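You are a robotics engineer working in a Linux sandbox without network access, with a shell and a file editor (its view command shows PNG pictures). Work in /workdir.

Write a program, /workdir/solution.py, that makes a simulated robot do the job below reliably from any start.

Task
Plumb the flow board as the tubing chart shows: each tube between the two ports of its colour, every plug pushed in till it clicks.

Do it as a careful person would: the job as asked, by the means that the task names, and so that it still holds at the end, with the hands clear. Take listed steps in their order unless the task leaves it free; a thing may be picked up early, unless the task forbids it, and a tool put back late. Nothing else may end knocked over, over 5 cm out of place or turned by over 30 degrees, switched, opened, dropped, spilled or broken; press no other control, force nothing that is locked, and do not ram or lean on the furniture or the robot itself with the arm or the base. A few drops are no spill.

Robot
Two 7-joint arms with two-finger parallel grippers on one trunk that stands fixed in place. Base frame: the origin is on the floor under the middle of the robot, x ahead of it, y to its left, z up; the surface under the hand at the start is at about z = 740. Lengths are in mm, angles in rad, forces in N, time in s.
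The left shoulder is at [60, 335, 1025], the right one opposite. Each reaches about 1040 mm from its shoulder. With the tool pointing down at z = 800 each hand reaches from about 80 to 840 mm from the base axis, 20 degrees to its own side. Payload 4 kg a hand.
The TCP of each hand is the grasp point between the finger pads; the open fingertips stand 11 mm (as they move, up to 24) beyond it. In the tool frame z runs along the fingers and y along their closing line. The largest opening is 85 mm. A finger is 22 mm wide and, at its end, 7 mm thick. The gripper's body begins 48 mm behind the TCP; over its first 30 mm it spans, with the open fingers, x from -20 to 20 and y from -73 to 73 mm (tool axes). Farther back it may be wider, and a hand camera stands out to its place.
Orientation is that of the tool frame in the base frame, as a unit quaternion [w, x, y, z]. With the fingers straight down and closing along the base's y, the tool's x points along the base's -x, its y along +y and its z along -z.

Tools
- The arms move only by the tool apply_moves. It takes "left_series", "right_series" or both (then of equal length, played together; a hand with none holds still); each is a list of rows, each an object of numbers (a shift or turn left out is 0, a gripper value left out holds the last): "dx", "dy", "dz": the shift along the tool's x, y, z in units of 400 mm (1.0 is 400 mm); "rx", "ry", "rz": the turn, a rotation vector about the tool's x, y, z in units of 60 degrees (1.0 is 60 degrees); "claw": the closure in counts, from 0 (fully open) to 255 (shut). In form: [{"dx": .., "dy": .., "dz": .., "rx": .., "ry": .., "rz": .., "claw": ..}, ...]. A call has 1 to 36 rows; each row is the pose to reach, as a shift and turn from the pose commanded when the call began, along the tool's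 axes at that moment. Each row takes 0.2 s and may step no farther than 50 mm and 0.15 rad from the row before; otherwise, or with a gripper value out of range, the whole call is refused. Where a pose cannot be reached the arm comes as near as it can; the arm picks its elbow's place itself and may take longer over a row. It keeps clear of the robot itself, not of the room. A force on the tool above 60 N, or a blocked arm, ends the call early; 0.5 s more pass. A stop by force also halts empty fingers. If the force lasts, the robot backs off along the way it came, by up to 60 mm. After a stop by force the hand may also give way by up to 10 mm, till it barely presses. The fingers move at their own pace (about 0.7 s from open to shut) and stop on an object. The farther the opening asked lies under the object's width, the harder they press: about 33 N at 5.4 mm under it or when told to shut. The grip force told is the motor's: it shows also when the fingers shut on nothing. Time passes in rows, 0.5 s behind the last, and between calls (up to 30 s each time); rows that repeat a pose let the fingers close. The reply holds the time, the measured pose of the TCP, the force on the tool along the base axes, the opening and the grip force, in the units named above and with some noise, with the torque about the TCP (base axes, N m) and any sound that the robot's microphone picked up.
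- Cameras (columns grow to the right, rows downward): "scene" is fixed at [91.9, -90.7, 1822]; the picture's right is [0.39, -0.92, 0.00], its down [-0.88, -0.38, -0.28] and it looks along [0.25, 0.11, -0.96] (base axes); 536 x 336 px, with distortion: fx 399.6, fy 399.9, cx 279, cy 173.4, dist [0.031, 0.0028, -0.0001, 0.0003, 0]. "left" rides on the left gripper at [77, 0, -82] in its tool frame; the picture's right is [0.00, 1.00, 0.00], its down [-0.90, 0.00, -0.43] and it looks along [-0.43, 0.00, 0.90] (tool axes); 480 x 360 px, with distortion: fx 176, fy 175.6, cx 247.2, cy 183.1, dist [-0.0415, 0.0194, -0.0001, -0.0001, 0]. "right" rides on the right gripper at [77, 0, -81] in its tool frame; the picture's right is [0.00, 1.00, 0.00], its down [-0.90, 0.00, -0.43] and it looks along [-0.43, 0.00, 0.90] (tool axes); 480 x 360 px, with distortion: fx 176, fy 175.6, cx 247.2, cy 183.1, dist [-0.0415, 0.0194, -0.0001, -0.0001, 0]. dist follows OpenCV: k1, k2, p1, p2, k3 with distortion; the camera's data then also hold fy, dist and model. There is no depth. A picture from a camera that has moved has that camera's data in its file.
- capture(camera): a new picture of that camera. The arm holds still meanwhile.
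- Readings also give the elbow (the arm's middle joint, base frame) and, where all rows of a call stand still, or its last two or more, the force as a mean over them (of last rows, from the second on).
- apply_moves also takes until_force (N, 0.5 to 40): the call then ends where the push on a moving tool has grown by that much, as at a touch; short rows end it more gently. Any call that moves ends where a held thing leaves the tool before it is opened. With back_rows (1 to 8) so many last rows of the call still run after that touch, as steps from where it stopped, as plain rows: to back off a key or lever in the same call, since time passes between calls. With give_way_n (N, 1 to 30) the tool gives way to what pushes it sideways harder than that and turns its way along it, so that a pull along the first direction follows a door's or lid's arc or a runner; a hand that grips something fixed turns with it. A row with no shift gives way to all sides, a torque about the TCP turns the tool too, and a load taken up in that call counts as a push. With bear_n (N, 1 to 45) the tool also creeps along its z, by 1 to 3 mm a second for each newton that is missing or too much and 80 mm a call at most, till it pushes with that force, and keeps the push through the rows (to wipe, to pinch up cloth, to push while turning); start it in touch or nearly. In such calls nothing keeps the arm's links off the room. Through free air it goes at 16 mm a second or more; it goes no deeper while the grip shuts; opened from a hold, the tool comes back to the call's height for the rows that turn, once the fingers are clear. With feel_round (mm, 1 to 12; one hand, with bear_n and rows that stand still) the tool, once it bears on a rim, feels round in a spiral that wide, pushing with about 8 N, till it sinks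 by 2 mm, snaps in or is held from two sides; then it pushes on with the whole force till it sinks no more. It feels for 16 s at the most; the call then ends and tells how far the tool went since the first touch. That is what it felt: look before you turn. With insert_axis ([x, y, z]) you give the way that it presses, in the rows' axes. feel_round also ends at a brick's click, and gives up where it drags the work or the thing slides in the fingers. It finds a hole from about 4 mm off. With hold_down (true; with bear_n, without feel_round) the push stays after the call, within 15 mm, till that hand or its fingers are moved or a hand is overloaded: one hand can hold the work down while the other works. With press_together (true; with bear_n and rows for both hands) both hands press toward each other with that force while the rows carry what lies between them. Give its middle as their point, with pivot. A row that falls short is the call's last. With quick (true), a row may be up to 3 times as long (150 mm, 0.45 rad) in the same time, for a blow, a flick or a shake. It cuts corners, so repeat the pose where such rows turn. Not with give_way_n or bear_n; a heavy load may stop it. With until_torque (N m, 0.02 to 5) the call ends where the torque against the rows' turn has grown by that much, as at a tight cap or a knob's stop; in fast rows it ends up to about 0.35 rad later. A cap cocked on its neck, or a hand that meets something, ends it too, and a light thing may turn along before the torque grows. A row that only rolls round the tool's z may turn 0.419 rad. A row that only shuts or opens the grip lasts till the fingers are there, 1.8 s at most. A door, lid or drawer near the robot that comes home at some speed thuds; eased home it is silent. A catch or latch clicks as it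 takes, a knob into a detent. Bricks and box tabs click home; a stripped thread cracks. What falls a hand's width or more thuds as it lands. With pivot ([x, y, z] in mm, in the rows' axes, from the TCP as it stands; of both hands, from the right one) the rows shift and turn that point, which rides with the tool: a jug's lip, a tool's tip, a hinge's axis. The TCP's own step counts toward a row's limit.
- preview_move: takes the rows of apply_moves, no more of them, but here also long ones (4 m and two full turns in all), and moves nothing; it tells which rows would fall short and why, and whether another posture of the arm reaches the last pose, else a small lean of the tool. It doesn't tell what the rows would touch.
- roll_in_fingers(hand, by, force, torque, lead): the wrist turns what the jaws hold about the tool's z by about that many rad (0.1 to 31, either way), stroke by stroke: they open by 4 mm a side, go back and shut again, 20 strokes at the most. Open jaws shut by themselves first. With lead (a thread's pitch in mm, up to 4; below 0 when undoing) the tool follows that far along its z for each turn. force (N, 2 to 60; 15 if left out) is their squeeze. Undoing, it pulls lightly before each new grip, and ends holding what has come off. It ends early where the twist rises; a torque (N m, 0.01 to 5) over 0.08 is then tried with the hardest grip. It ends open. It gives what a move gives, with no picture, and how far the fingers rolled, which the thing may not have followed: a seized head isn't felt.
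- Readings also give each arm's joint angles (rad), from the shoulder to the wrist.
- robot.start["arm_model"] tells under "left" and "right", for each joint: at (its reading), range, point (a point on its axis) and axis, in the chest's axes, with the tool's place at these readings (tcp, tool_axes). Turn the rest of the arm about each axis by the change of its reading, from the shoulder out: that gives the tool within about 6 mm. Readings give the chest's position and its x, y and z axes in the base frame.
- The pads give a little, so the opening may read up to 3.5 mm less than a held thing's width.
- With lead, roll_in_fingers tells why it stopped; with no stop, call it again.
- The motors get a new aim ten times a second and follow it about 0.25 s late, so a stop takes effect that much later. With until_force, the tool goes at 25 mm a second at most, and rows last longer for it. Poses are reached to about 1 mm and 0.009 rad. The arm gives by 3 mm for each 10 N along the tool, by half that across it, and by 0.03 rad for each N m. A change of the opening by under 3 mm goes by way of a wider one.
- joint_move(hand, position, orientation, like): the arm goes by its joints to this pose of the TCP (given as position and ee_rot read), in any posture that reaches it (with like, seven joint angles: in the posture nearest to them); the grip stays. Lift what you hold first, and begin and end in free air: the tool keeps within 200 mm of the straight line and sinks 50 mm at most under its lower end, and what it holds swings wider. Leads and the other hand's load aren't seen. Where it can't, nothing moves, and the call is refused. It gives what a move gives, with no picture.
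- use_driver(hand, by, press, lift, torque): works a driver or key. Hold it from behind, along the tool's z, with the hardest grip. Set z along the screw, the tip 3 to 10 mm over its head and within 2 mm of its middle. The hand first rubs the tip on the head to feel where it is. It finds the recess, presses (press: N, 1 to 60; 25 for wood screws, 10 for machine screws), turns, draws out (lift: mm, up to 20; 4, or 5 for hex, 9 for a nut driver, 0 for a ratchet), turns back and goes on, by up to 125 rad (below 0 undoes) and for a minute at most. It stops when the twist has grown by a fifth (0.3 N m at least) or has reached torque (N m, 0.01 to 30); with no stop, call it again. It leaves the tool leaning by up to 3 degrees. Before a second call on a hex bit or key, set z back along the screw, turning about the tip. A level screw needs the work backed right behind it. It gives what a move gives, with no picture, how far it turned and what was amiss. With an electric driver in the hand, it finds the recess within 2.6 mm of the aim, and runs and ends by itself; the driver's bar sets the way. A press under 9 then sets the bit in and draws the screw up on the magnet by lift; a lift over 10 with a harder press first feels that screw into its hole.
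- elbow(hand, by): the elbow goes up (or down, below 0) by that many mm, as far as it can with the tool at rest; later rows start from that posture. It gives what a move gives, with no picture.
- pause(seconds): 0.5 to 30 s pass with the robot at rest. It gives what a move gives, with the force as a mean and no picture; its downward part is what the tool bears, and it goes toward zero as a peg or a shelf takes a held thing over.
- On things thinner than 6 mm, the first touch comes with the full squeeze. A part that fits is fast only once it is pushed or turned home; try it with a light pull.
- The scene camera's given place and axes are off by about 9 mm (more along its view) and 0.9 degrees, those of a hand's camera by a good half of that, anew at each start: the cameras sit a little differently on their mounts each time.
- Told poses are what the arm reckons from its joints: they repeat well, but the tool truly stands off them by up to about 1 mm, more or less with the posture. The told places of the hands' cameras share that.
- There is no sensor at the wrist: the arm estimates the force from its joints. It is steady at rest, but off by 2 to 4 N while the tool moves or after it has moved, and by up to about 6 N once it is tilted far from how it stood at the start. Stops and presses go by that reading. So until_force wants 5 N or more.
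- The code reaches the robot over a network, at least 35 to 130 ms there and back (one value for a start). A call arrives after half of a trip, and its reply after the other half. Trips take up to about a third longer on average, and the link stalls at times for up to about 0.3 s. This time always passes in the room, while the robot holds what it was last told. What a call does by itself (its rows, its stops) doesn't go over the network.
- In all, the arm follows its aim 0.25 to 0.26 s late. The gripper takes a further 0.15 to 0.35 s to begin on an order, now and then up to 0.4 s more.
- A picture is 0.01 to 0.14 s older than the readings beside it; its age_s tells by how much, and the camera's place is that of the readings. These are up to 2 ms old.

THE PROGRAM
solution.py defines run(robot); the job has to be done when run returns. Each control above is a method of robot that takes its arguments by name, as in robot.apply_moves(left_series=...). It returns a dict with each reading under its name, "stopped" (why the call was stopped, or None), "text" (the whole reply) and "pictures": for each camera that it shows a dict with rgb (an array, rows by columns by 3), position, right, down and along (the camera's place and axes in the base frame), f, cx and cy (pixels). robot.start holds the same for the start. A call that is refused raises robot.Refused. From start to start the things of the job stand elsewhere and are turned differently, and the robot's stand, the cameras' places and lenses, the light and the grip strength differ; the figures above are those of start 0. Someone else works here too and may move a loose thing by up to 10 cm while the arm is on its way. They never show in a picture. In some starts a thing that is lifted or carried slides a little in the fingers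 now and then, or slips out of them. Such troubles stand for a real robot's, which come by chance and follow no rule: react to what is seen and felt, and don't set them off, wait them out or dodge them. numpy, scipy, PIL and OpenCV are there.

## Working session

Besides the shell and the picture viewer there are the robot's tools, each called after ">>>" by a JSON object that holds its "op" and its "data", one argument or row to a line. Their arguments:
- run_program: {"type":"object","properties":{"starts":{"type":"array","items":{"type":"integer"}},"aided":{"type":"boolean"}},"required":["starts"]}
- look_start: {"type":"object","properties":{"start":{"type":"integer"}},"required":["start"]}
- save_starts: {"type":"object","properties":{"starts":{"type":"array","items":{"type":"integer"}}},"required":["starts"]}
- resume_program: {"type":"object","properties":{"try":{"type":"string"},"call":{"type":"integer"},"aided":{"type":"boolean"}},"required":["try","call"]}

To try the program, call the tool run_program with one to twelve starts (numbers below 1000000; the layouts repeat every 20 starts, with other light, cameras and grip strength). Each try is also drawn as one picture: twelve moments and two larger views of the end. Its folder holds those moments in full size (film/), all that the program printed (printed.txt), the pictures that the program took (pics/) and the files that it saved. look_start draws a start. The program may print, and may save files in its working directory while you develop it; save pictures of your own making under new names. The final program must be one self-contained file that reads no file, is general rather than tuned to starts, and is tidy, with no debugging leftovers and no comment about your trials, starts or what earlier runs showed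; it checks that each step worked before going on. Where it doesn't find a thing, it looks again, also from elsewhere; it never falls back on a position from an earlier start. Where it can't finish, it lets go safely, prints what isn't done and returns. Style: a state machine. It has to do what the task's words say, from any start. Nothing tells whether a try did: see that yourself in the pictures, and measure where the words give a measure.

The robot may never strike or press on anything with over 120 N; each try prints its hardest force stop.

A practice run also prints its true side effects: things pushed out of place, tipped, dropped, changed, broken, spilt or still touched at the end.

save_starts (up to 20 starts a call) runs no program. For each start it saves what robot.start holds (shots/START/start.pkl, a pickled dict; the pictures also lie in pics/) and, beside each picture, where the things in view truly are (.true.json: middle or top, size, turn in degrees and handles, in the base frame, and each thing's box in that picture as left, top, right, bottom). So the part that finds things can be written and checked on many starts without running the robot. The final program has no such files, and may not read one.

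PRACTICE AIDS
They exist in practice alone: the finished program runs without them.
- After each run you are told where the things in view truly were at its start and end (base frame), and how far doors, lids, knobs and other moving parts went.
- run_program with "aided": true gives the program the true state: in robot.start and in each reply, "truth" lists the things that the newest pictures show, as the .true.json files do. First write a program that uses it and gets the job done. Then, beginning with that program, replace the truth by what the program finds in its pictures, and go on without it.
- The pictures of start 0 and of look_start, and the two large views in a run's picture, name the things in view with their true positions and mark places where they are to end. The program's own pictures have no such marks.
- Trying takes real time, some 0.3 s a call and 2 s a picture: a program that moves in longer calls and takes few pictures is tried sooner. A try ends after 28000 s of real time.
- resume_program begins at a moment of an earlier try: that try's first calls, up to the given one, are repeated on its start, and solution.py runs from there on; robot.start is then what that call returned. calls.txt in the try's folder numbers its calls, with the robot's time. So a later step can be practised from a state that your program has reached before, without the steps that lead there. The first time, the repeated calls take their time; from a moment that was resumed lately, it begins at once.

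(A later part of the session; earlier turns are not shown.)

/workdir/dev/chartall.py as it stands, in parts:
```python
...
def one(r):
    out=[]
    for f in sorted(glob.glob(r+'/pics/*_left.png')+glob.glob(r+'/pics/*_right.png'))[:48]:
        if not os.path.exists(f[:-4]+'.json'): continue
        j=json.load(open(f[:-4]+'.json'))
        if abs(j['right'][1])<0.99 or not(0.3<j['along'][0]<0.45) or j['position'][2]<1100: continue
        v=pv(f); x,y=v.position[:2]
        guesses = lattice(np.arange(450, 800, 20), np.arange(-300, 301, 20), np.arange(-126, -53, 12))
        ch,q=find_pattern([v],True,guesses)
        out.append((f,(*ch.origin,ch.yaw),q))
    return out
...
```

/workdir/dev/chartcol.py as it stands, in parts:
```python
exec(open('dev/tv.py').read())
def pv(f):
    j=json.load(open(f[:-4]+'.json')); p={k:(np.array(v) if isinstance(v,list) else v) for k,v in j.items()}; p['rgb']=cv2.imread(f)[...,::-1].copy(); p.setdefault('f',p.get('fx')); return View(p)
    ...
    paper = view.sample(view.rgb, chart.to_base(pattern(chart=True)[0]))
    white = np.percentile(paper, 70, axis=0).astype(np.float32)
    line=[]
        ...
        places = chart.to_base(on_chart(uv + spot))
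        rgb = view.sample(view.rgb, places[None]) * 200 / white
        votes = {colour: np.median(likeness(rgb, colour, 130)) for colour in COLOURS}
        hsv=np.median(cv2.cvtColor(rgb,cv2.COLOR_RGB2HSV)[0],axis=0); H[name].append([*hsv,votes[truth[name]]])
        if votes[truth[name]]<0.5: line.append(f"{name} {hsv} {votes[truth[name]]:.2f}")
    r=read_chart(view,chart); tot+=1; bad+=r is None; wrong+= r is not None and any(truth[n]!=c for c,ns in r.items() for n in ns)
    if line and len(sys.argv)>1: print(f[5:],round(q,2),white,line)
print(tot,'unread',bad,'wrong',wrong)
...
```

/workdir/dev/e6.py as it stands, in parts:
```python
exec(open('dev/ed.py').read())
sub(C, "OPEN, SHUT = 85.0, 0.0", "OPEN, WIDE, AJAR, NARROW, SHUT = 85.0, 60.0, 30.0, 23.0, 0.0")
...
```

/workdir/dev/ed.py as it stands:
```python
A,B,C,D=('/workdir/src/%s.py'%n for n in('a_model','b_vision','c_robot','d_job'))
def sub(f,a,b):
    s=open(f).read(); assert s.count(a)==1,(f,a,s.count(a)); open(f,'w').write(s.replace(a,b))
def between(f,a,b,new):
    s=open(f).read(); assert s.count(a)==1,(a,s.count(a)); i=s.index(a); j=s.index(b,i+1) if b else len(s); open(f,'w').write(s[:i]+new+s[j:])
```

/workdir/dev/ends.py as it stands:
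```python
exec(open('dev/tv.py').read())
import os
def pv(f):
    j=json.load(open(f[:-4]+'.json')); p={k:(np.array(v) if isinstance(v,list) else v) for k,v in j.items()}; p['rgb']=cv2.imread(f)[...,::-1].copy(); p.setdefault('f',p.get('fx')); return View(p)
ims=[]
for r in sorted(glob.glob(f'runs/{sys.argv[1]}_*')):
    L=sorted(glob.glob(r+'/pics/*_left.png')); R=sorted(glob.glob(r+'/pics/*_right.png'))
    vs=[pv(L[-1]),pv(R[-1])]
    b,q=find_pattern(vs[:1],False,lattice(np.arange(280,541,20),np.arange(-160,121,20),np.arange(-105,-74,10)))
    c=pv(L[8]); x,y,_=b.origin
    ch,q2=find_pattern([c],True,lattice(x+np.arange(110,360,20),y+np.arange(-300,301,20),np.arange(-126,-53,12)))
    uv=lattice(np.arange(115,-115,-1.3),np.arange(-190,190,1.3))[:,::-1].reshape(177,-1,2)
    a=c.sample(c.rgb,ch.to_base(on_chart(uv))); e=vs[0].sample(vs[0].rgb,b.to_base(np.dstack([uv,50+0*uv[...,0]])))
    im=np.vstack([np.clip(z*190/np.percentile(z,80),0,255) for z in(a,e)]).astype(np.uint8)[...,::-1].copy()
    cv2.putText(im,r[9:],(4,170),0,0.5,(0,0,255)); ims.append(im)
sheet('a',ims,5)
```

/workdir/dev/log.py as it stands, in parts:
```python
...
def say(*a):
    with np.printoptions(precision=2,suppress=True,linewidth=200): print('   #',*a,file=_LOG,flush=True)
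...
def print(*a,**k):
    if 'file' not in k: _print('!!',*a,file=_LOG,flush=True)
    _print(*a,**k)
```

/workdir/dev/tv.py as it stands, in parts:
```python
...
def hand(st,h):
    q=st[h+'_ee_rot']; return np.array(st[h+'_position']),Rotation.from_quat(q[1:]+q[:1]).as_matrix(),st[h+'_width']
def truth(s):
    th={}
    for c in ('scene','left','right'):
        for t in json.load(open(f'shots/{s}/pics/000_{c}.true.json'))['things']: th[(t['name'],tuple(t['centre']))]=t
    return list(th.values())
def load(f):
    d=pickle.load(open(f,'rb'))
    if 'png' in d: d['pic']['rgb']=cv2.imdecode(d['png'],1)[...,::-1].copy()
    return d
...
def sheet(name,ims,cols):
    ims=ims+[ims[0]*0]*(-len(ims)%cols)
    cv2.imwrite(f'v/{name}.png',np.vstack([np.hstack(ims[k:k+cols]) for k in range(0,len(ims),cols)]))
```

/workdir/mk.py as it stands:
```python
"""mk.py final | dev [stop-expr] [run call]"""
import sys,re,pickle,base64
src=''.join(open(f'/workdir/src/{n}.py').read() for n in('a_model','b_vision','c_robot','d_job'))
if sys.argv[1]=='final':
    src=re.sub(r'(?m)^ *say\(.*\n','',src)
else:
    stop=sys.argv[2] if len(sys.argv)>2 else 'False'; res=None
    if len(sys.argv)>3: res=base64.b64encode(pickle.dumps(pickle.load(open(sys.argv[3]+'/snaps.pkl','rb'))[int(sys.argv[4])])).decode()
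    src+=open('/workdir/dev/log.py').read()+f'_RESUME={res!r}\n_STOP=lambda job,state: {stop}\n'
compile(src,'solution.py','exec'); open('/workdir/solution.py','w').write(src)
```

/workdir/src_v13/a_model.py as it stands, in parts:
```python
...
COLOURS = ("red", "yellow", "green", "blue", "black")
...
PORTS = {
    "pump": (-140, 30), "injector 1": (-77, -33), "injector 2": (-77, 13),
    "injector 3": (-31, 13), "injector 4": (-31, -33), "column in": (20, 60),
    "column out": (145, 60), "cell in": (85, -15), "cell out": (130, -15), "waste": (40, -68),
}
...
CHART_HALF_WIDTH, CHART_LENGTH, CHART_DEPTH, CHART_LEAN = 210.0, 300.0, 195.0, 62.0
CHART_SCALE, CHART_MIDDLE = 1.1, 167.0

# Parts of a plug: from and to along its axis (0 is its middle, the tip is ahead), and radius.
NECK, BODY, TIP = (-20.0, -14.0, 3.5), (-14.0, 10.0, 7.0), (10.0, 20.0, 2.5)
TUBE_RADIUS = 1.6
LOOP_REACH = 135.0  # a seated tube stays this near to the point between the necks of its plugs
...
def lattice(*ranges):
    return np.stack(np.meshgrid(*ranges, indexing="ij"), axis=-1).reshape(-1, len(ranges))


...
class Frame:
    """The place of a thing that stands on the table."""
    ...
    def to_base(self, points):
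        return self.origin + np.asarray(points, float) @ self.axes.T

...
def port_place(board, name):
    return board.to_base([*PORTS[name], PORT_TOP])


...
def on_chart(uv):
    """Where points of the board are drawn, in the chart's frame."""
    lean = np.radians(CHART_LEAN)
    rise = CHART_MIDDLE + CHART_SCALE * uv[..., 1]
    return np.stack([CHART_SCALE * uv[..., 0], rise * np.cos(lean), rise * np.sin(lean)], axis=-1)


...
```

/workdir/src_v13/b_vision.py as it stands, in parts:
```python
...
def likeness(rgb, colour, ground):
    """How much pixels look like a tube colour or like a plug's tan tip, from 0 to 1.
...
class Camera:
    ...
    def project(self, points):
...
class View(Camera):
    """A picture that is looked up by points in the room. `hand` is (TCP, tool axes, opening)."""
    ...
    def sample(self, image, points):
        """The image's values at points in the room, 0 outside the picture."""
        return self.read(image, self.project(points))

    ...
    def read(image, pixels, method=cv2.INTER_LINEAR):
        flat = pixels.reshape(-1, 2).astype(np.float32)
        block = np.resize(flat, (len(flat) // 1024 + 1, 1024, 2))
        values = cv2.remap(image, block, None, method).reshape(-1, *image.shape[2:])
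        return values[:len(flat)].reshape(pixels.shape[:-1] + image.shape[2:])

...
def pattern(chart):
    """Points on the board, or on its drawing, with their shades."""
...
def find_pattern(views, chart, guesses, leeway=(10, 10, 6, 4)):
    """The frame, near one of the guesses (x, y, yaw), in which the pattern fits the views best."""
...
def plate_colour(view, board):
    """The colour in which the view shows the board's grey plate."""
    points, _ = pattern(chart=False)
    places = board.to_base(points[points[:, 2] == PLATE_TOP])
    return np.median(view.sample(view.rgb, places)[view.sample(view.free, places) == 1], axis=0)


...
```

```bash
cd /workdir && grep -n "def read_chart" -A18 src/b_vision.py | head -30; cat > /tmp/e.py <<'E'
exec(open('dev/ed.py').read())
sub(A,'CHART_SCALE, CHART_MIDDLE = 1.1, 167.0\n','''CHART_SCALE, CHART_MIDDLE = 1.1, 167.0
# The colours of the dots on its ports, as shares of the paper's colour.
INKS = {"red": (0.73, 0.25, 0.23), "yellow": (0.92, 0.77, 0.22), "green": (0.31, 0.60, 0.34),
        "blue": (0.24, 0.38, 0.75), "black": (0.23, 0.21, 0.19)}
''')
sub(B,'''        rgb = view.sample(view.rgb, places[None]) * 200 / white
        votes = {colour: np.median(likeness(rgb, colour, 130)) for colour in COLOURS}
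        colour = max(votes, key=votes.get)
        if votes[colour] < 0.3 or view.sample(view.free, places).min() < 1:
            return None
''','''        dot = np.median(view.sample(view.rgb, places), axis=0) / white
        (best, colour), (second, _) = sorted((np.linalg.norm(dot - INKS[ink]), ink) for ink in INKS)[:2]
        if best > 0.7 * second or view.sample(view.free, places).min() < 1:
            return None
''')
sub(B,'white = np.percentile(paper, 70, axis=0).astype(np.float32)','white = np.percentile(paper, 70, axis=0) + 1')
E
python /tmp/e.py; cat >> dev/chartcol.py <<'E'
R={n:[] for n in PORTS}
for f,c,q in res:
    if q<0.5: continue
    view=pv(f); chart=Frame(*c); white=np.percentile(view.sample(view.rgb, chart.to_base(pattern(chart=True)[0])),70,axis=0)+1
    for name,uv in PORTS.items():
        dot=np.median(view.sample(view.rgb,chart.to_base(on_chart(uv+spot))),axis=0)/white
        d=sorted(np.linalg.norm(dot-INKS[i]) for i in INKS); R[name].append([*dot,d[0]/d[1]])
for n in R: print(n,np.median(R[n],axis=0),np.sort(np.array(R[n])[:,3])[-4:])
E
python dev/chartcol.py | cut -c1-200 | sed -n '1p;12,30p'
```

```text
216:def read_chart(view, chart):
217-    """The two ports of each colour, or None where the view doesn't show that beyond doubt."""
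218-    spot = lattice([-3.0, 0, 3], [-3.0, 0, 3])
219-    paper = view.sample(view.rgb, chart.to_base(pattern(chart=True)[0]))
220-    white = np.percentile(paper, 70, axis=0).astype(np.float32)
221-    routes = {colour: [] for colour in COLOURS}
222-    for name, uv in PORTS.items():
223-        places = chart.to_base(on_chart(uv + spot))
224-        rgb = view.sample(view.rgb, places[None]) * 200 / white
225-        votes = {colour: np.median(likeness(rgb, colour, 130)) for colour in COLOURS}
226-        colour = max(votes, key=votes.get)
227-        if votes[colour] < 0.3 or view.sample(view.free, places).min() < 1:
228-            return None
229-        routes[colour].append(name)
230-    return routes if all(len(names) == 2 for names in routes.values()) else None
231-
232-
233-# ---------------------------------------------------------------- plugs
234-
[  0  67 168  47   2   0   6  98   8   0]
waste [18.89 21.7  26.51 30.89 34.37] [0.11 0.16 0.34 0.54 0.59] [37.76 42.49 47.09 56.49 62.49] [0.   0.01 1.   1.   1.  ]
pump [0.73 0.25 0.22 0.06] [0.27 0.28 0.29 0.35]
injector 1 [0.71 0.25 0.23 0.06] [0.18 0.2  0.24 0.44]
injector 2 [0.91 0.76 0.21 0.06] [0.2  0.25 0.35 0.45]
injector 3 [0.92 0.76 0.21 0.06] [0.13 0.14 0.14 0.27]
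injector 4 [0.23 0.37 0.71 0.11] [0.24 0.25 0.35 0.44]
column in [0.24 0.38 0.78 0.07] [0.16 0.16 0.17 0.17]
column out [0.33 0.61 0.34 0.08] [0.26 0.27 0.33 0.35]
cell in [0.3  0.59 0.34 0.06] [0.15 0.16 0.16 0.19]
cell out [0.23 0.22 0.23 0.11] [0.23 0.26 0.26 0.28]
waste [0.23 0.2  0.16 0.09] [0.2  0.2  0.21 0.22]
```

```bash
cd /workdir && python dev/ends.py 063
```

```text
(no output)
```

View /workdir/v/a.png

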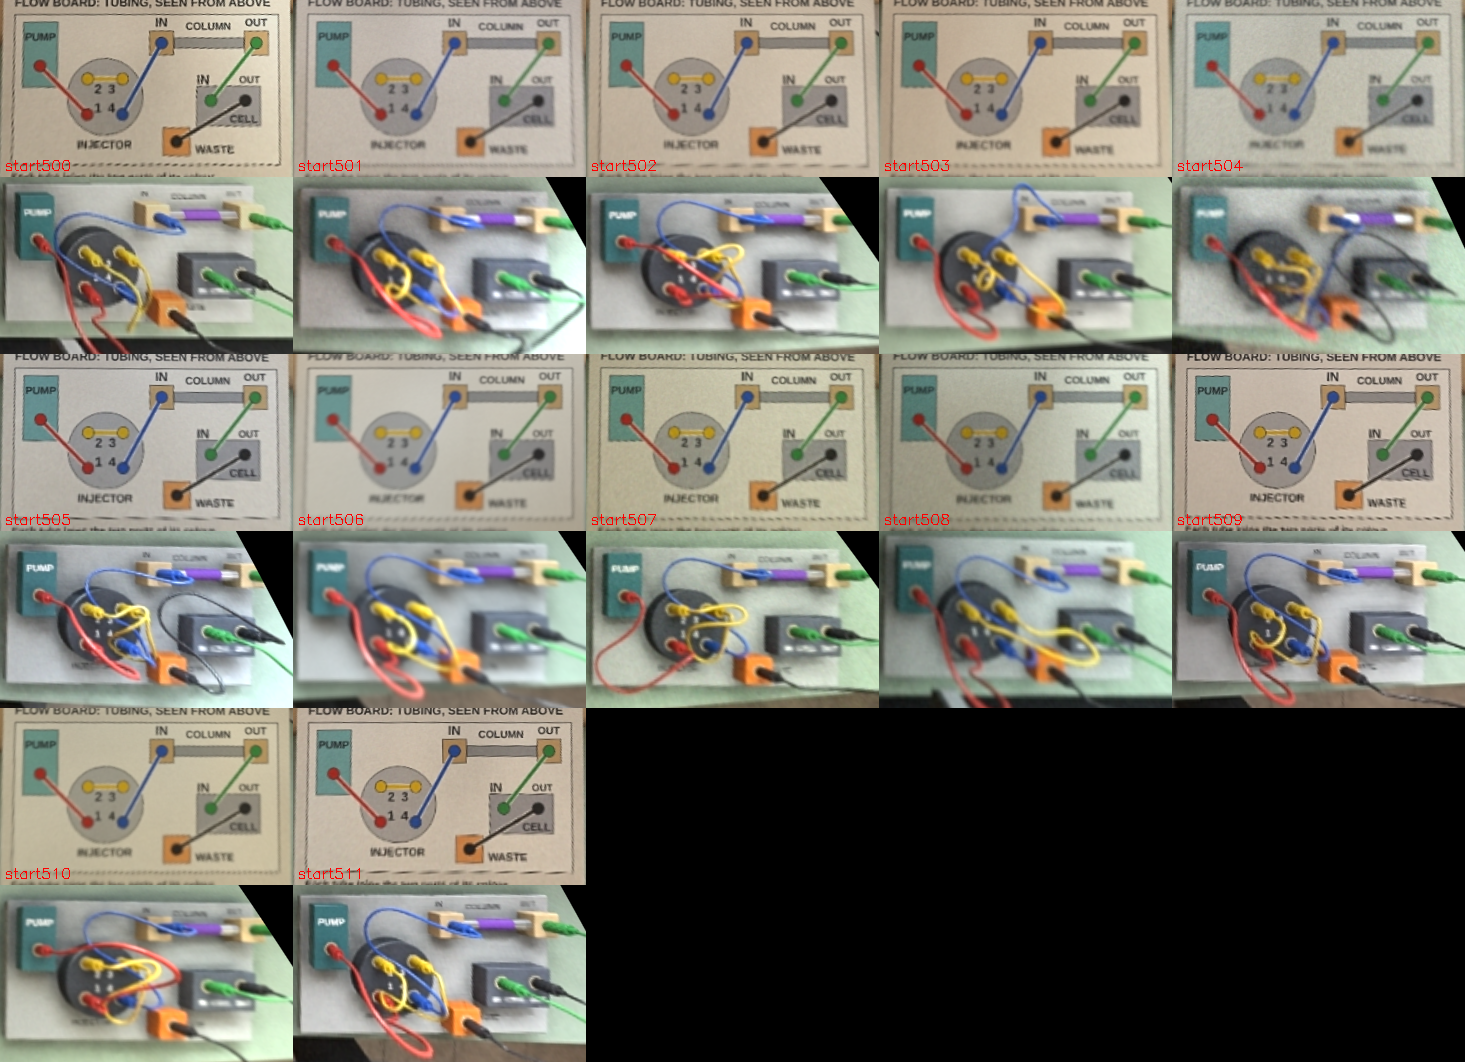

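```bash
cd /workdir && cat > dev/pinch.py <<'E'
exec(open('dev/tv.py').read())
import os
def pv(f):
    j=json.load(open(f[:-4]+'.json')); p={k:(np.array(v) if isinstance(v,list) else v) for k,v in j.items()}; p['rgb']=cv2.imread(f)[...,::-1].copy(); p.setdefault('f',p.get('fx')); return View(p)
ims=[]
which=sys.argv[2]
for r in sorted(glob.glob(f'runs/{sys.argv[1]}_*')):
    L=sorted(glob.glob(r+'/pics/*_left.png'))
    b,q=find_pattern([pv(L[-1])],False,lattice(np.arange(280,541,20),np.arange(-160,121,20),np.arange(-105,-74,10)))
    want=port_place(b,which.replace('_',' '))+np.array([42,116,78])
    c=[f for f in L[10:] if np.linalg.norm(np.array(json.load(open(f[:-4]+'.json'))['position'])-want)<22]
    if not c: print(r,'none'); continue
    v=pv(c[-1] if which=='pump' else c[0])
    c=v.project(b.to_base([-72,0,55])); sc=3.6 if which=='pump' else 2.6; S=360
    M=np.array([[sc,0,S/2-c[0]*sc],[0,sc,S/2-c[1]*sc]])
    im=cv2.warpAffine(np.clip(v.rgb*170/np.percentile(v.rgb,80),0,255).astype(np.uint8)[...,::-1].copy(),M,(S,S),flags=cv2.INTER_CUBIC)[::-1,::-1].copy()
    cv2.putText(im,r[5:],(4,S-8),0,0.45,(0,0,255)); ims.append(im)
sheet(sys.argv[3],ims,4)
E
python dev/pinch.py 063 pump a; python dev/pinch.py 063 injector_2 b
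```

```text
(no output)
```

View /workdir/v/a.png

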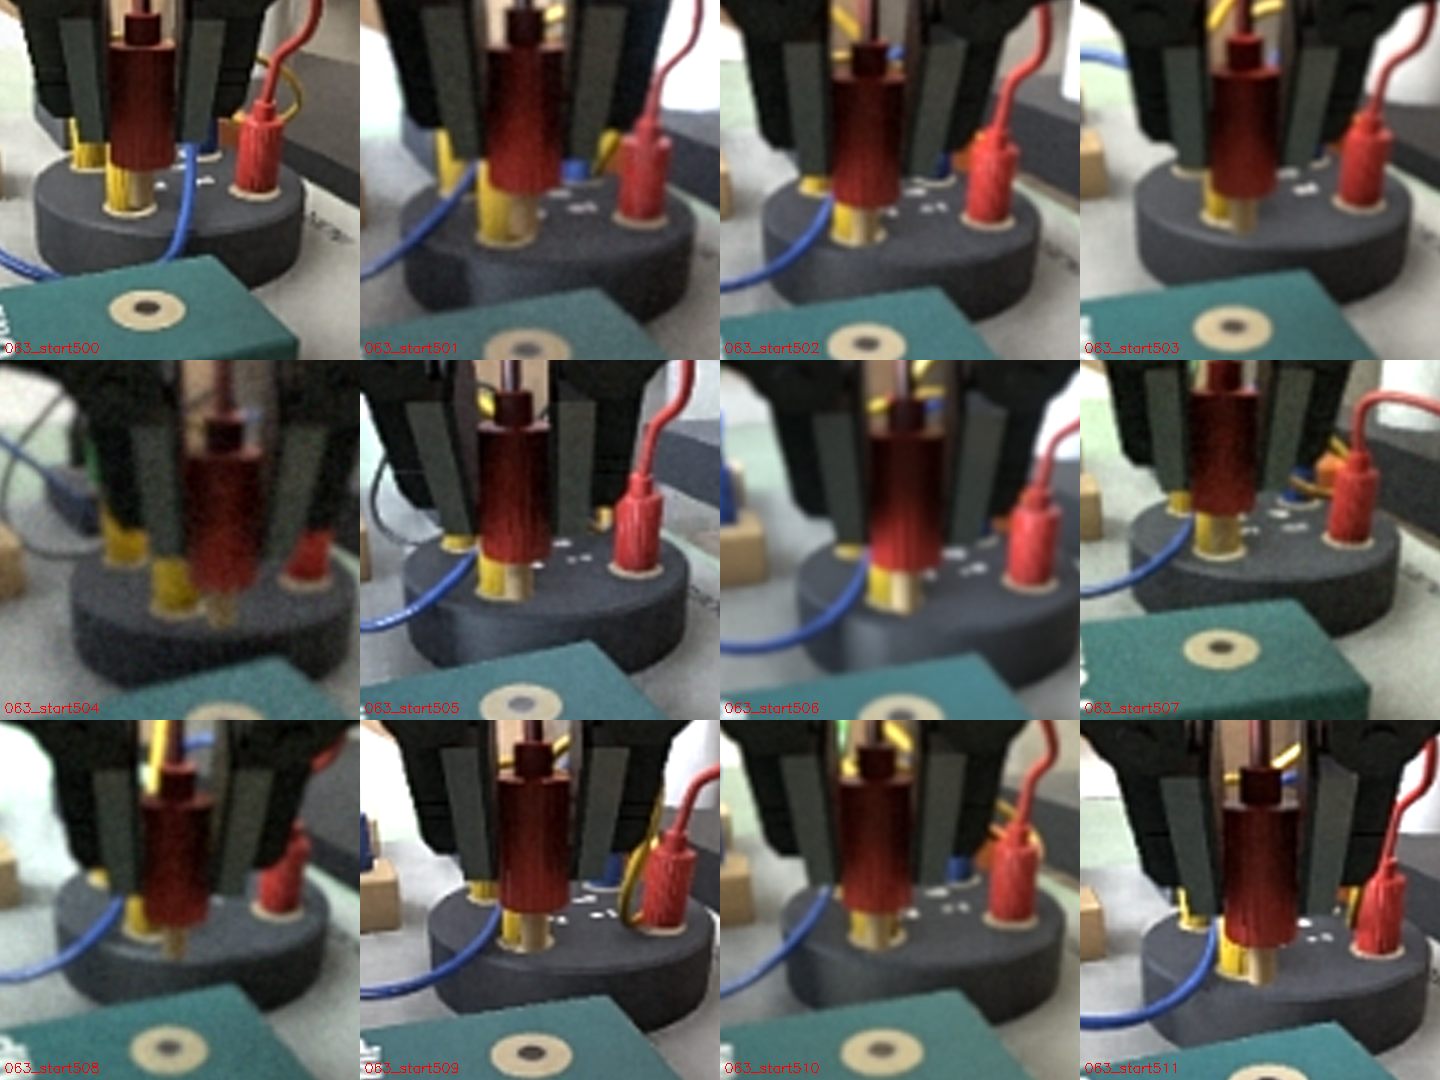

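View /workdir/v/b.png

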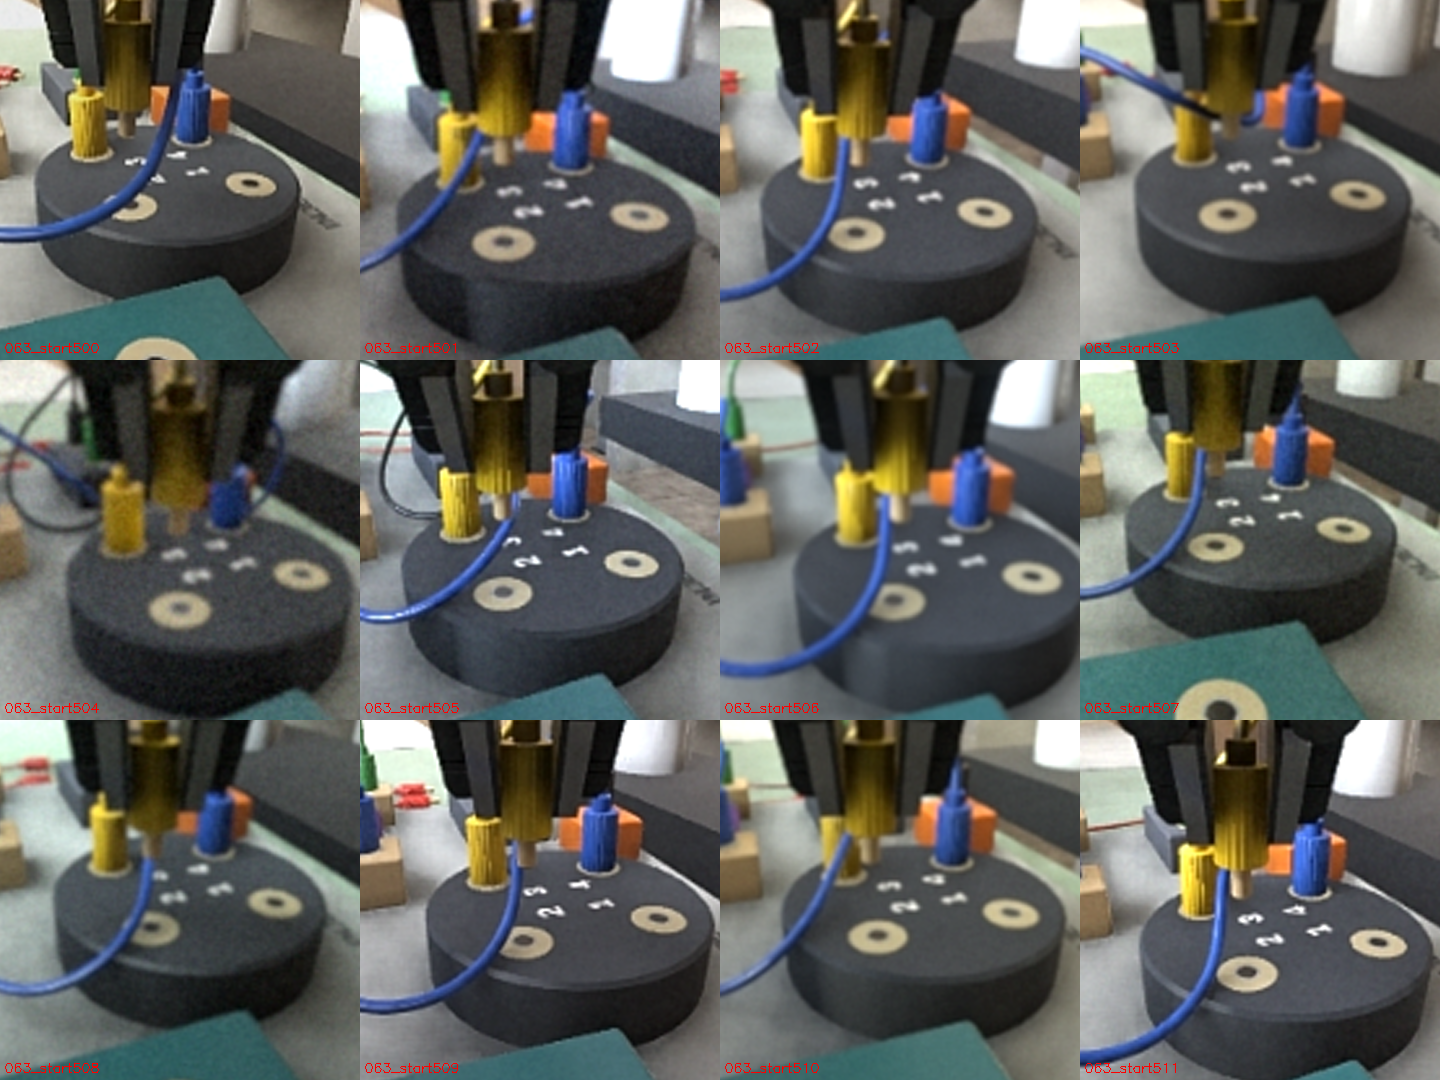

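```bash
cd /workdir && ls shots | sort -n | tr '\n' ' '; ls dev; df -h . | tail -1
```

```text
0 1 2 3 4 5 6 7 8 9 10 11 12 13 14 15 16 17 18 19 20 21 22 23 24 25 26 27 28 29 30 31 32 33 34 35 36 37 38 39 ba7.pkl
base.py
boardtr.py
caps.py
catches.py
chart503.py
chartall.py
chartcol.py
charts.pkl
e1.py
e2.py
e3.py
e4.py
e5.py
e6.py
ed.py
elb.py
ends.py
evboard.py
evboard2.py
evboard3.py
evhang.py
evheld.py
evpick.py
evring.py
evring2.py
fk.py
fp.py
geo.py
hangs.py
inhand.py
inj1.py
jumps.py
kin.py
log.py
loops.py
loops2.py
loopv.py
lying.py
m7.pkl
nc.py
picks.py
pinch.py
pm.py
ports.py
pr.sh
probe0.py
probe1.py
probe2.py
probe3.py
probe4.py
probe5.py
probe6.py
probe7.py
probe8.py
prv.py
pushes.py
seated.py
seek.py
seek2.py
show.py
tr.py
tv.py
unused.py
x.py
x1.py
x2.py
x_pop.py
x_pop2.py
x_sweep.py
zoom.py
/dev/vda        252G   11G   71G  14% /
```

>>> {"op": "save_starts", "data": {
  "starts": [600,601,602,603,604,605,606,607,608,609,610,611,612,613,614,615,616,617,618,619]
}}

```text
shots/600: start.pkl, pics/000_scene.true.json, pics/000_right.true.json, pics/000_left.true.json
shots/601: start.pkl, pics/000_scene.true.json, pics/000_right.true.json, pics/000_left.true.json
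shots/602: start.pkl, pics/000_scene.true.json, pics/000_right.true.json, pics/000_left.true.json
shots/603: start.pkl, pics/000_scene.true.json, pics/000_right.true.json, pics/000_left.true.json
shots/604: start.pkl, pics/000_scene.true.json, pics/000_right.true.json, pics/000_left.true.json
shots/605: start.pkl, pics/000_scene.true.json, pics/000_right.true.json, pics/000_left.true.json
shots/606: start.pkl, pics/000_scene.true.json, pics/000_right.true.json, pics/000_left.true.json
shots/607: start.pkl, pics/000_scene.true.json, pics/000_right.true.json, pics/000_left.true.json
shots/608: start.pkl, pics/000_scene.true.json, pics/000_right.true.json, pics/000_left.true.json
shots/609: start.pkl, pics/000_scene.true.json, pics/000_right.true.json, pics/000_left.true.json
shots/610: start.pkl, pics/000_scene.true.json, pics/000_right.true.json, pics/000_left.true.json
shots/611: start.pkl, pics/000_scene.true.json, pics/000_right.true.json, pics/000_left.true.json
shots/612: start.pkl, pics/000_scene.true.json, pics/000_right.true.json, pics/000_left.true.json
shots/613: start.pkl, pics/000_scene.true.json, pics/000_right.true.json, pics/000_left.true.json
shots/614: start.pkl, pics/000_scene.true.json, pics/000_right.true.json, pics/000_left.true.json
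shots/615: start.pkl, pics/000_scene.true.json, pics/000_right.true.json, pics/000_left.true.json
shots/616: start.pkl, pics/000_scene.true.json, pics/000_right.true.json, pics/000_left.true.json
shots/617: start.pkl, pics/000_scene.true.json, pics/000_right.true.json, pics/000_left.true.json
shots/618: start.pkl, pics/000_scene.true.json, pics/000_right.true.json, pics/000_left.true.json
shots/619: start.pkl, pics/000_scene.true.json, pics/000_right.true.json, pics/000_left.true.json
```

>>> {"op": "save_starts", "data": {
  "starts": [620,621,622,623,624,625,626,627,628,629,630,631,632,633,634,635,636,637,638,639]
}}

```text
shots/620: start.pkl, pics/000_scene.true.json, pics/000_right.true.json, pics/000_left.true.json
shots/621: start.pkl, pics/000_scene.true.json, pics/000_right.true.json, pics/000_left.true.json
shots/622: start.pkl, pics/000_scene.true.json, pics/000_right.true.json, pics/000_left.true.json
shots/623: start.pkl, pics/000_scene.true.json, pics/000_right.true.json, pics/000_left.true.json
shots/624: start.pkl, pics/000_scene.true.json, pics/000_right.true.json, pics/000_left.true.json
shots/625: start.pkl, pics/000_scene.true.json, pics/000_right.true.json, pics/000_left.true.json
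shots/626: start.pkl, pics/000_scene.true.json, pics/000_right.true.json, pics/000_left.true.json
shots/627: start.pkl, pics/000_scene.true.json, pics/000_right.true.json, pics/000_left.true.json
shots/628: start.pkl, pics/000_scene.true.json, pics/000_right.true.json, pics/000_left.true.json
shots/629: start.pkl, pics/000_scene.true.json, pics/000_right.true.json, pics/000_left.true.json
shots/630: start.pkl, pics/000_scene.true.json, pics/000_right.true.json, pics/000_left.true.json
shots/631: start.pkl, pics/000_scene.true.json, pics/000_right.true.json, pics/000_left.true.json
shots/632: start.pkl, pics/000_scene.true.json, pics/000_right.true.json, pics/000_left.true.json
shots/633: start.pkl, pics/000_scene.true.json, pics/000_right.true.json, pics/000_left.true.json
shots/634: start.pkl, pics/000_scene.true.json, pics/000_right.true.json, pics/000_left.true.json
shots/635: start.pkl, pics/000_scene.true.json, pics/000_right.true.json, pics/000_left.true.json
shots/636: start.pkl, pics/000_scene.true.json, pics/000_right.true.json, pics/000_left.true.json
shots/637: start.pkl, pics/000_scene.true.json, pics/000_right.true.json, pics/000_left.true.json
shots/638: start.pkl, pics/000_scene.true.json, pics/000_right.true.json, pics/000_left.true.json
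shots/639: start.pkl, pics/000_scene.true.json, pics/000_right.true.json, pics/000_left.true.json
```

>>> {"op": "save_starts", "data": {
  "starts": [640,641,642,643,644,645,646,647,648,649,650,651,652,653,654,655,656,657,658,659]
}}

```text
shots/640: start.pkl, pics/000_scene.true.json, pics/000_right.true.json, pics/000_left.true.json
shots/641: start.pkl, pics/000_scene.true.json, pics/000_right.true.json, pics/000_left.true.json
shots/642: start.pkl, pics/000_scene.true.json, pics/000_right.true.json, pics/000_left.true.json
shots/643: start.pkl, pics/000_scene.true.json, pics/000_right.true.json, pics/000_left.true.json
shots/644: start.pkl, pics/000_scene.true.json, pics/000_right.true.json, pics/000_left.true.json
shots/645: start.pkl, pics/000_scene.true.json, pics/000_right.true.json, pics/000_left.true.json
shots/646: start.pkl, pics/000_scene.true.json, pics/000_right.true.json, pics/000_left.true.json
shots/647: start.pkl, pics/000_scene.true.json, pics/000_right.true.json, pics/000_left.true.json
shots/648: start.pkl, pics/000_scene.true.json, pics/000_right.true.json, pics/000_left.true.json
shots/649: start.pkl, pics/000_scene.true.json, pics/000_right.true.json, pics/000_left.true.json
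shots/650: start.pkl, pics/000_scene.true.json, pics/000_right.true.json, pics/000_left.true.json
shots/651: start.pkl, pics/000_scene.true.json, pics/000_right.true.json, pics/000_left.true.json
shots/652: start.pkl, pics/000_scene.true.json, pics/000_right.true.json, pics/000_left.true.json
shots/653: start.pkl, pics/000_scene.true.json, pics/000_right.true.json, pics/000_left.true.json
shots/654: start.pkl, pics/000_scene.true.json, pics/000_right.true.json, pics/000_left.true.json
shots/655: start.pkl, pics/000_scene.true.json, pics/000_right.true.json, pics/000_left.true.json
shots/656: start.pkl, pics/000_scene.true.json, pics/000_right.true.json, pics/000_left.true.json
shots/657: start.pkl, pics/000_scene.true.json, pics/000_right.true.json, pics/000_left.true.json
shots/658: start.pkl, pics/000_scene.true.json, pics/000_right.true.json, pics/000_left.true.json
shots/659: start.pkl, pics/000_scene.true.json, pics/000_right.true.json, pics/000_left.true.json
```

>>> {"op": "save_starts", "data": {
  "starts": [660,661,662,663,664,665,666,667,668,669,670,671,672,673,674,675,676,677,678,679]
}}

```text
shots/660: start.pkl, pics/000_scene.true.json, pics/000_right.true.json, pics/000_left.true.json
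shots/661: start.pkl, pics/000_scene.true.json, pics/000_right.true.json, pics/000_left.true.json
shots/662: start.pkl, pics/000_scene.true.json, pics/000_right.true.json, pics/000_left.true.json
shots/663: start.pkl, pics/000_scene.true.json, pics/000_right.true.json, pics/000_left.true.json
shots/664: start.pkl, pics/000_scene.true.json, pics/000_right.true.json, pics/000_left.true.json
shots/665: start.pkl, pics/000_scene.true.json, pics/000_right.true.json, pics/000_left.true.json
shots/666: start.pkl, pics/000_scene.true.json, pics/000_right.true.json, pics/000_left.true.json
shots/667: start.pkl, pics/000_scene.true.json, pics/000_right.true.json, pics/000_left.true.json
shots/668: start.pkl, pics/000_scene.true.json, pics/000_right.true.json, pics/000_left.true.json
shots/669: start.pkl, pics/000_scene.true.json, pics/000_right.true.json, pics/000_left.true.json
shots/670: start.pkl, pics/000_scene.true.json, pics/000_right.true.json, pics/000_left.true.json
shots/671: start.pkl, pics/000_scene.true.json, pics/000_right.true.json, pics/000_left.true.json
shots/672: start.pkl, pics/000_scene.true.json, pics/000_right.true.json, pics/000_left.true.json
shots/673: start.pkl, pics/000_scene.true.json, pics/000_right.true.json, pics/000_left.true.json
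shots/674: start.pkl, pics/000_scene.true.json, pics/000_right.true.json, pics/000_left.true.json
shots/675: start.pkl, pics/000_scene.true.json, pics/000_right.true.json, pics/000_left.true.json
shots/676: start.pkl, pics/000_scene.true.json, pics/000_right.true.json, pics/000_left.true.json
shots/677: start.pkl, pics/000_scene.true.json, pics/000_right.true.json, pics/000_left.true.json
shots/678: start.pkl, pics/000_scene.true.json, pics/000_right.true.json, pics/000_left.true.json
shots/679: start.pkl, pics/000_scene.true.json, pics/000_right.true.json, pics/000_left.true.json
```

>>> {"op": "save_starts", "data": {
  "starts": [680,681,682,683,684,685,686,687,688,689,690,691,692,693,694,695,696,697,698,699]
}}

```text
shots/680: start.pkl, pics/000_scene.true.json, pics/000_right.true.json, pics/000_left.true.json
shots/681: start.pkl, pics/000_scene.true.json, pics/000_right.true.json, pics/000_left.true.json
shots/682: start.pkl, pics/000_scene.true.json, pics/000_right.true.json, pics/000_left.true.json
shots/683: start.pkl, pics/000_scene.true.json, pics/000_right.true.json, pics/000_left.true.json
shots/684: start.pkl, pics/000_scene.true.json, pics/000_right.true.json, pics/000_left.true.json
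shots/685: start.pkl, pics/000_scene.true.json, pics/000_right.true.json, pics/000_left.true.json
shots/686: start.pkl, pics/000_scene.true.json, pics/000_right.true.json, pics/000_left.true.json
shots/687: start.pkl, pics/000_scene.true.json, pics/000_right.true.json, pics/000_left.true.json
shots/688: start.pkl, pics/000_scene.true.json, pics/000_right.true.json, pics/000_left.true.json
shots/689: start.pkl, pics/000_scene.true.json, pics/000_right.true.json, pics/000_left.true.json
shots/690: start.pkl, pics/000_scene.true.json, pics/000_right.true.json, pics/000_left.true.json
shots/691: start.pkl, pics/000_scene.true.json, pics/000_right.true.json, pics/000_left.true.json
shots/692: start.pkl, pics/000_scene.true.json, pics/000_right.true.json, pics/000_left.true.json
shots/693: start.pkl, pics/000_scene.true.json, pics/000_right.true.json, pics/000_left.true.json
shots/694: start.pkl, pics/000_scene.true.json, pics/000_right.true.json, pics/000_left.true.json
shots/695: start.pkl, pics/000_scene.true.json, pics/000_right.true.json, pics/000_left.true.json
shots/696: start.pkl, pics/000_scene.true.json, pics/000_right.true.json, pics/000_left.true.json
shots/697: start.pkl, pics/000_scene.true.json, pics/000_right.true.json, pics/000_left.true.json
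shots/698: start.pkl, pics/000_scene.true.json, pics/000_right.true.json, pics/000_left.true.json
shots/699: start.pkl, pics/000_scene.true.json, pics/000_right.true.json, pics/000_left.true.json
```

>>> {"op": "save_starts", "data": {
  "starts": [700,701,702,703,704,705,706,707,708,709,710,711,712,713,714,715,716,717,718,719]
}}

```text
shots/700: start.pkl, pics/000_scene.true.json, pics/000_right.true.json, pics/000_left.true.json
shots/701: start.pkl, pics/000_scene.true.json, pics/000_right.true.json, pics/000_left.true.json
shots/702: start.pkl, pics/000_scene.true.json, pics/000_right.true.json, pics/000_left.true.json
shots/703: start.pkl, pics/000_scene.true.json, pics/000_right.true.json, pics/000_left.true.json
shots/704: start.pkl, pics/000_scene.true.json, pics/000_right.true.json, pics/000_left.true.json
shots/705: start.pkl, pics/000_scene.true.json, pics/000_right.true.json, pics/000_left.true.json
shots/706: start.pkl, pics/000_scene.true.json, pics/000_right.true.json, pics/000_left.true.json
shots/707: start.pkl, pics/000_scene.true.json, pics/000_right.true.json, pics/000_left.true.json
shots/708: start.pkl, pics/000_scene.true.json, pics/000_right.true.json, pics/000_left.true.json
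shots/709: start.pkl, pics/000_scene.true.json, pics/000_right.true.json, pics/000_left.true.json
shots/710: start.pkl, pics/000_scene.true.json, pics/000_right.true.json, pics/000_left.true.json
shots/711: start.pkl, pics/000_scene.true.json, pics/000_right.true.json, pics/000_left.true.json
shots/712: start.pkl, pics/000_scene.true.json, pics/000_right.true.json, pics/000_left.true.json
shots/713: start.pkl, pics/000_scene.true.json, pics/000_right.true.json, pics/000_left.true.json
shots/714: start.pkl, pics/000_scene.true.json, pics/000_right.true.json, pics/000_left.true.json
shots/715: start.pkl, pics/000_scene.true.json, pics/000_right.true.json, pics/000_left.true.json
shots/716: start.pkl, pics/000_scene.true.json, pics/000_right.true.json, pics/000_left.true.json
shots/717: start.pkl, pics/000_scene.true.json, pics/000_right.true.json, pics/000_left.true.json
shots/718: start.pkl, pics/000_scene.true.json, pics/000_right.true.json, pics/000_left.true.json
shots/719: start.pkl, pics/000_scene.true.json, pics/000_right.true.json, pics/000_left.true.json
```

```bash
cd /workdir && cat > dev/light.py <<'E'
exec(open('dev/tv.py').read())
import os
from multiprocessing import Pool
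def one(s):
    st=pickle.load(open(f'shots/{s}/start.pkl','rb'))
    P=st['pictures']
    views=[View(P['scene'])]+[View(P[h],hand=hand(st,h)) for h in('left','right')]
    b,q=find_pattern(views,False,lattice(np.arange(240, 621, 20), np.arange(-300, 301, 20), np.arange(-120, -59, 12)))
    row=[s,q]
    for v in views[1:]:
        c=plate_colour(v,b); g=v.rgb.mean(axis=2)
        noise=np.median(np.abs(g-cv2.GaussianBlur(g,(0,0),1)))/np.median(g)*100
        a=np.abs(cv2.Sobel(cv2.GaussianBlur(g,(0,0),.5),-1,1,0)); bb=np.abs(cv2.Sobel(cv2.GaussianBlur(g,(0,0),2),-1,1,0))
        row+=[np.median(g),c.mean(),c[0]/c[2],c[1]*2/(c[0]+c[2]),noise,np.percentile(a,99.5)/np.percentile(bb,99.5),100*np.mean(v.rgb.min(axis=2)>235)]
    return row
if __name__=='__main__':
    cv2.setNumThreads(1)
    with Pool(2) as p: R=np.array(p.map(one,range(600,720)))
    np.save('dev/light.npy',R)
    o=np.argsort(R[:,1]); print('q',[(int(R[k,0]),round(R[k,1],2)) for k in o[:5]])
    for i,n in enumerate(['median','plate','r/b','g','noise','sharp','white']):
        x=R[:,[2+i,9+i]]; lo,hi=x.min(axis=1),x.max(axis=1)
        print(n,'med',np.median(x).round(2),'lo',*[f"{R[k,0]:.0f}:{lo[k]:.2f}" for k in np.argsort(lo)[:5]],'hi',*[f"{R[k,0]:.0f}:{hi[k]:.2f}" for k in np.argsort(-hi)[:5]])
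E
OMP_NUM_THREADS=1 OPENBLAS_NUM_THREADS=1 timeout 570 python dev/light.py
```

```text
q [(674, np.float64(0.42)), (646, np.float64(0.46)), (670, np.float64(0.48)), (717, np.float64(0.52)), (666, np.float64(0.53))]
median med 112.0 lo 682:80.00 693:80.67 610:81.33 673:82.67 719:83.67 hi 622:162.33 644:160.33 643:158.33 629:157.67 716:156.67
plate med 136.2 lo 682:76.43 704:77.83 637:84.89 610:85.11 693:86.27 hi 629:233.35 639:225.85 612:202.87 680:201.57 694:201.35
r/b med 1.04 lo 662:0.80 601:0.82 640:0.88 699:0.88 600:0.88 hi 708:1.32 667:1.20 675:1.19 650:1.19 651:1.17
g med 1.02 lo 708:0.98 623:0.98 717:0.99 713:0.99 697:0.99 hi 715:1.07 651:1.06 631:1.06 653:1.06 627:1.05
noise med 0.72 lo 716:0.28 643:0.32 661:0.36 628:0.36 694:0.36 hi 672:1.57 702:1.55 704:1.53 715:1.50 631:1.49
sharp med 2.07 lo 681:1.65 604:1.67 650:1.69 637:1.70 717:1.70 hi 703:2.92 713:2.75 664:2.71 710:2.59 617:2.56
white med 0.01 lo 613:0.00 614:0.00 610:0.00 615:0.00 609:0.00 hi 629:6.42 622:6.01 684:5.49 623:2.75 639:2.52
```

```bash
cd /workdir && cat > /tmp/s.py <<'E'
exec(open('dev/tv.py').read())
ims=[]
for s in (674,646,670,629,682,708):
    for c in ('scene','left','right'):
        im=cv2.resize(cv2.imread(f'shots/{s}/pics/000_{c}.png'),(320,230),interpolation=cv2.INTER_AREA); cv2.putText(im,str(s),(4,16),0,0.5,(0,0,255)); ims.append(im)
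sheet('a',ims,6)
E
python /tmp/s.py; python mk.py dev "False"
```

```text
(no output)
```

View /workdir/v/a.png

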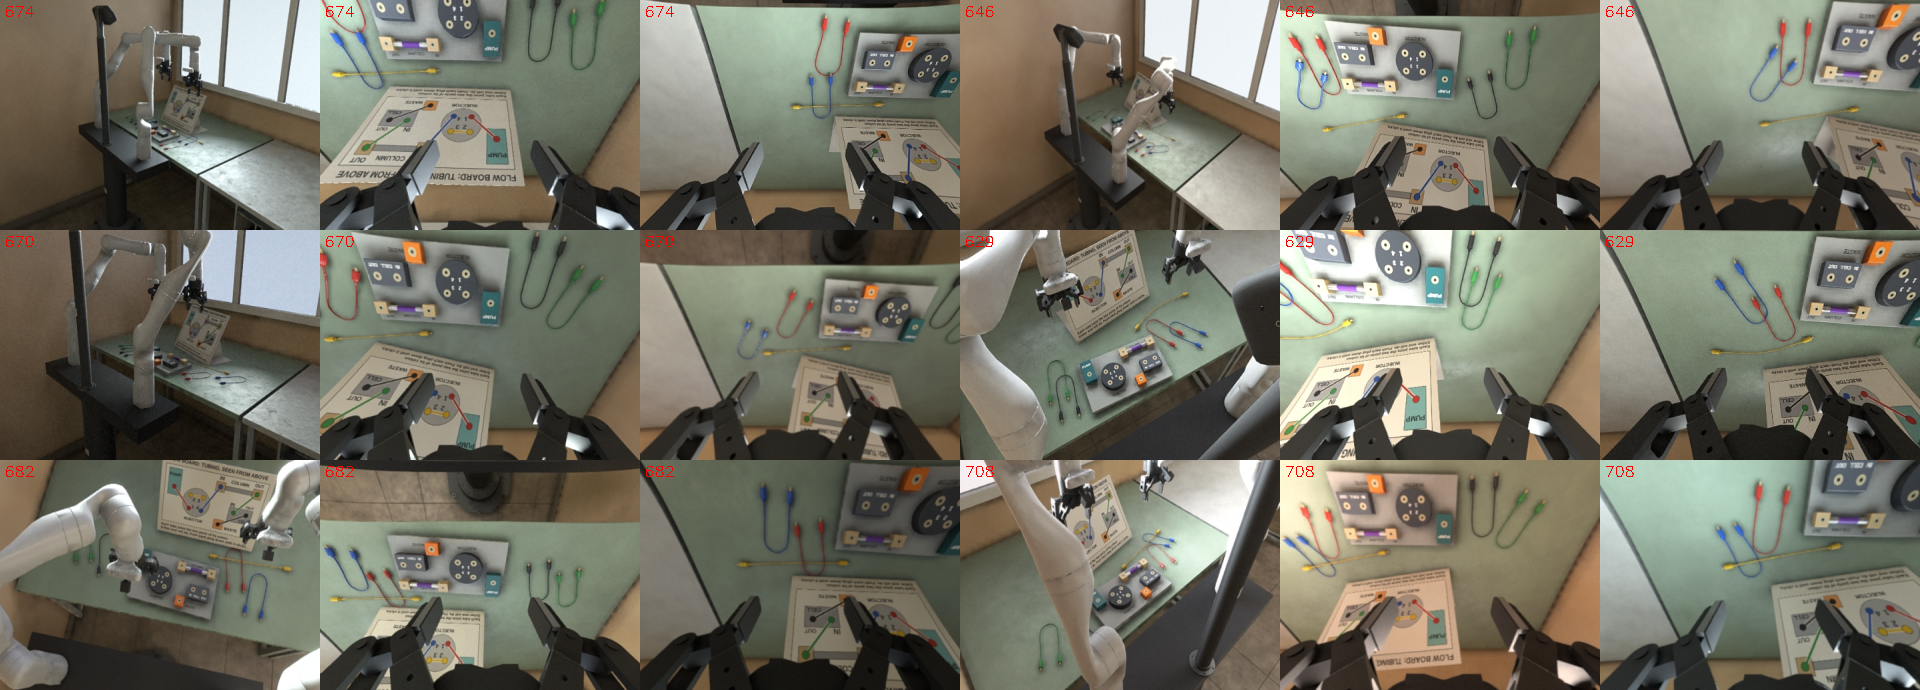

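```bash
cd /workdir && cat > dev/light2.py <<'E'
exec(open('dev/tv.py').read())
from multiprocessing import Pool
TB={}
for s in list(range(40))+list(range(600,720)):
    for t in truth(s):
        if t['name']=='flow board': TB[s]=t['centre']
def one(s):
    st=pickle.load(open(f'shots/{s}/start.pkl','rb'))
    P=st['pictures']
    views=[View(P[h],hand=hand(st,h)) for h in('left','right')]
    b,q=find_pattern(views,False,lattice(np.arange(240, 621, 20), np.arange(-300, 301, 20), np.arange(-120, -59, 12)))
    return s,q,np.linalg.norm(b.origin[:2]-TB[s][:2]) if s in TB else -1,*b.origin,b.yaw
if __name__=='__main__':
    cv2.setNumThreads(1)
    with Pool(2) as p: R=np.array(p.map(one,range(600,720)))
    print(R[np.argsort(R[:,1])[:6]]); print(R[np.argsort(-R[:,2])[:6]]); print(R.min(axis=0),R.max(axis=0))
E
OMP_NUM_THREADS=1 OPENBLAS_NUM_THREADS=1 timeout 570 python dev/light2.py; grep -n "def find_board" -A16 src/d_job.py; grep -n "capture" src/*.py dev/log.py
```

```text
[[ 703.      0.57   -1.    342.38 -100.6   716.31  -93.26]
 [ 674.      0.64   -1.    364.35  -61.5   730.36  -90.2 ]
 [ 713.      0.67    9.51  374.41  -12.85  732.87  -93.09]
 [ 640.      0.67   -1.    326.33   40.35  725.15  -88.94]
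 [ 607.      0.68    1.11  428.06    0.6   730.13  -94.71]
 [ 654.      0.68   -1.    365.21  -62.29  718.11  -90.14]]
[[ 683.      0.76   13.41  322.66 -113.24  728.93  -94.61]
 [ 670.      0.74   13.21  447.51  -55.41  736.54  -93.  ]
 [ 664.      0.84   11.2   379.49  -15.28  751.42  -84.11]
 [ 627.      0.76   10.72  418.8    -3.31  735.89  -94.35]
 [ 697.      0.8    10.55  397.58   41.75  734.88  -86.89]
 [ 639.      0.8    10.3   449.29   45.5   749.7   -89.21]]
[ 600.      0.57   -1.    312.27 -114.63  716.31  -95.92] [719.     0.87  13.41 489.59  58.32 760.79 -82.81]
175:    def find_board(self):
176-        rig = self.rig
177-        guesses = lattice(np.arange(240, 621, 20), np.arange(-300, 301, 20), np.arange(-120, -59, 12))
178-        for ahead, aside in ((430, 330), (350, 140), (540, 140)):
179-            views = [View(rig.capture("scene"))] + [rig.look(hand) for hand in self.hands]
180-            board, quality = find_pattern(views, False, guesses)
181-            say("board", board.origin, board.yaw, quality)
182-            rig.move({hand: shifted(hand.pose, UP * (PARK_Z - hand.position[2])) for hand in self.hands})
183-            if quality > 0.45:
184-                self.board = board
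185-                return State.CALIBRATE
186-            rig.move({hand: pose(np.array([ahead, hand.side * aside, PARK_Z]), 0) for hand in self.hands})
187-        raise Setback("the board isn't to be seen")
188-
189-    def calibrate(self):
190-        for hand in self.hands:
191-            self.rig.straighten(hand, self.parking(hand))
src/c_robot.py:135:    def capture(self, camera):
src/c_robot.py:136:        return self.call("capture", camera=camera)["pictures"][camera]
src/c_robot.py:139:        return View(self.capture(hand.name), hand.mount, hand.gains, (hand.position, hand.axes, hand.width))
src/d_job.py:179:            views = [View(rig.capture("scene"))] + [rig.look(hand) for hand in self.hands]
dev/log.py:17:    if control=='capture':
```

```bash
cd /workdir && cat > /tmp/e.py <<'E'
exec(open('dev/ed.py').read())
sub(D,'''            board, quality = find_pattern(views, False, guesses)
            say("board"''','''            fits = [find_pattern(some, False, guesses) for some in (views, views[1:])]  # an arm may block the scene
            board, quality = max(fits, key=lambda fit: fit[1])
            say("board"''')
E
python /tmp/e.py; python mk.py dev "False"
```

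```text
(no output)
```

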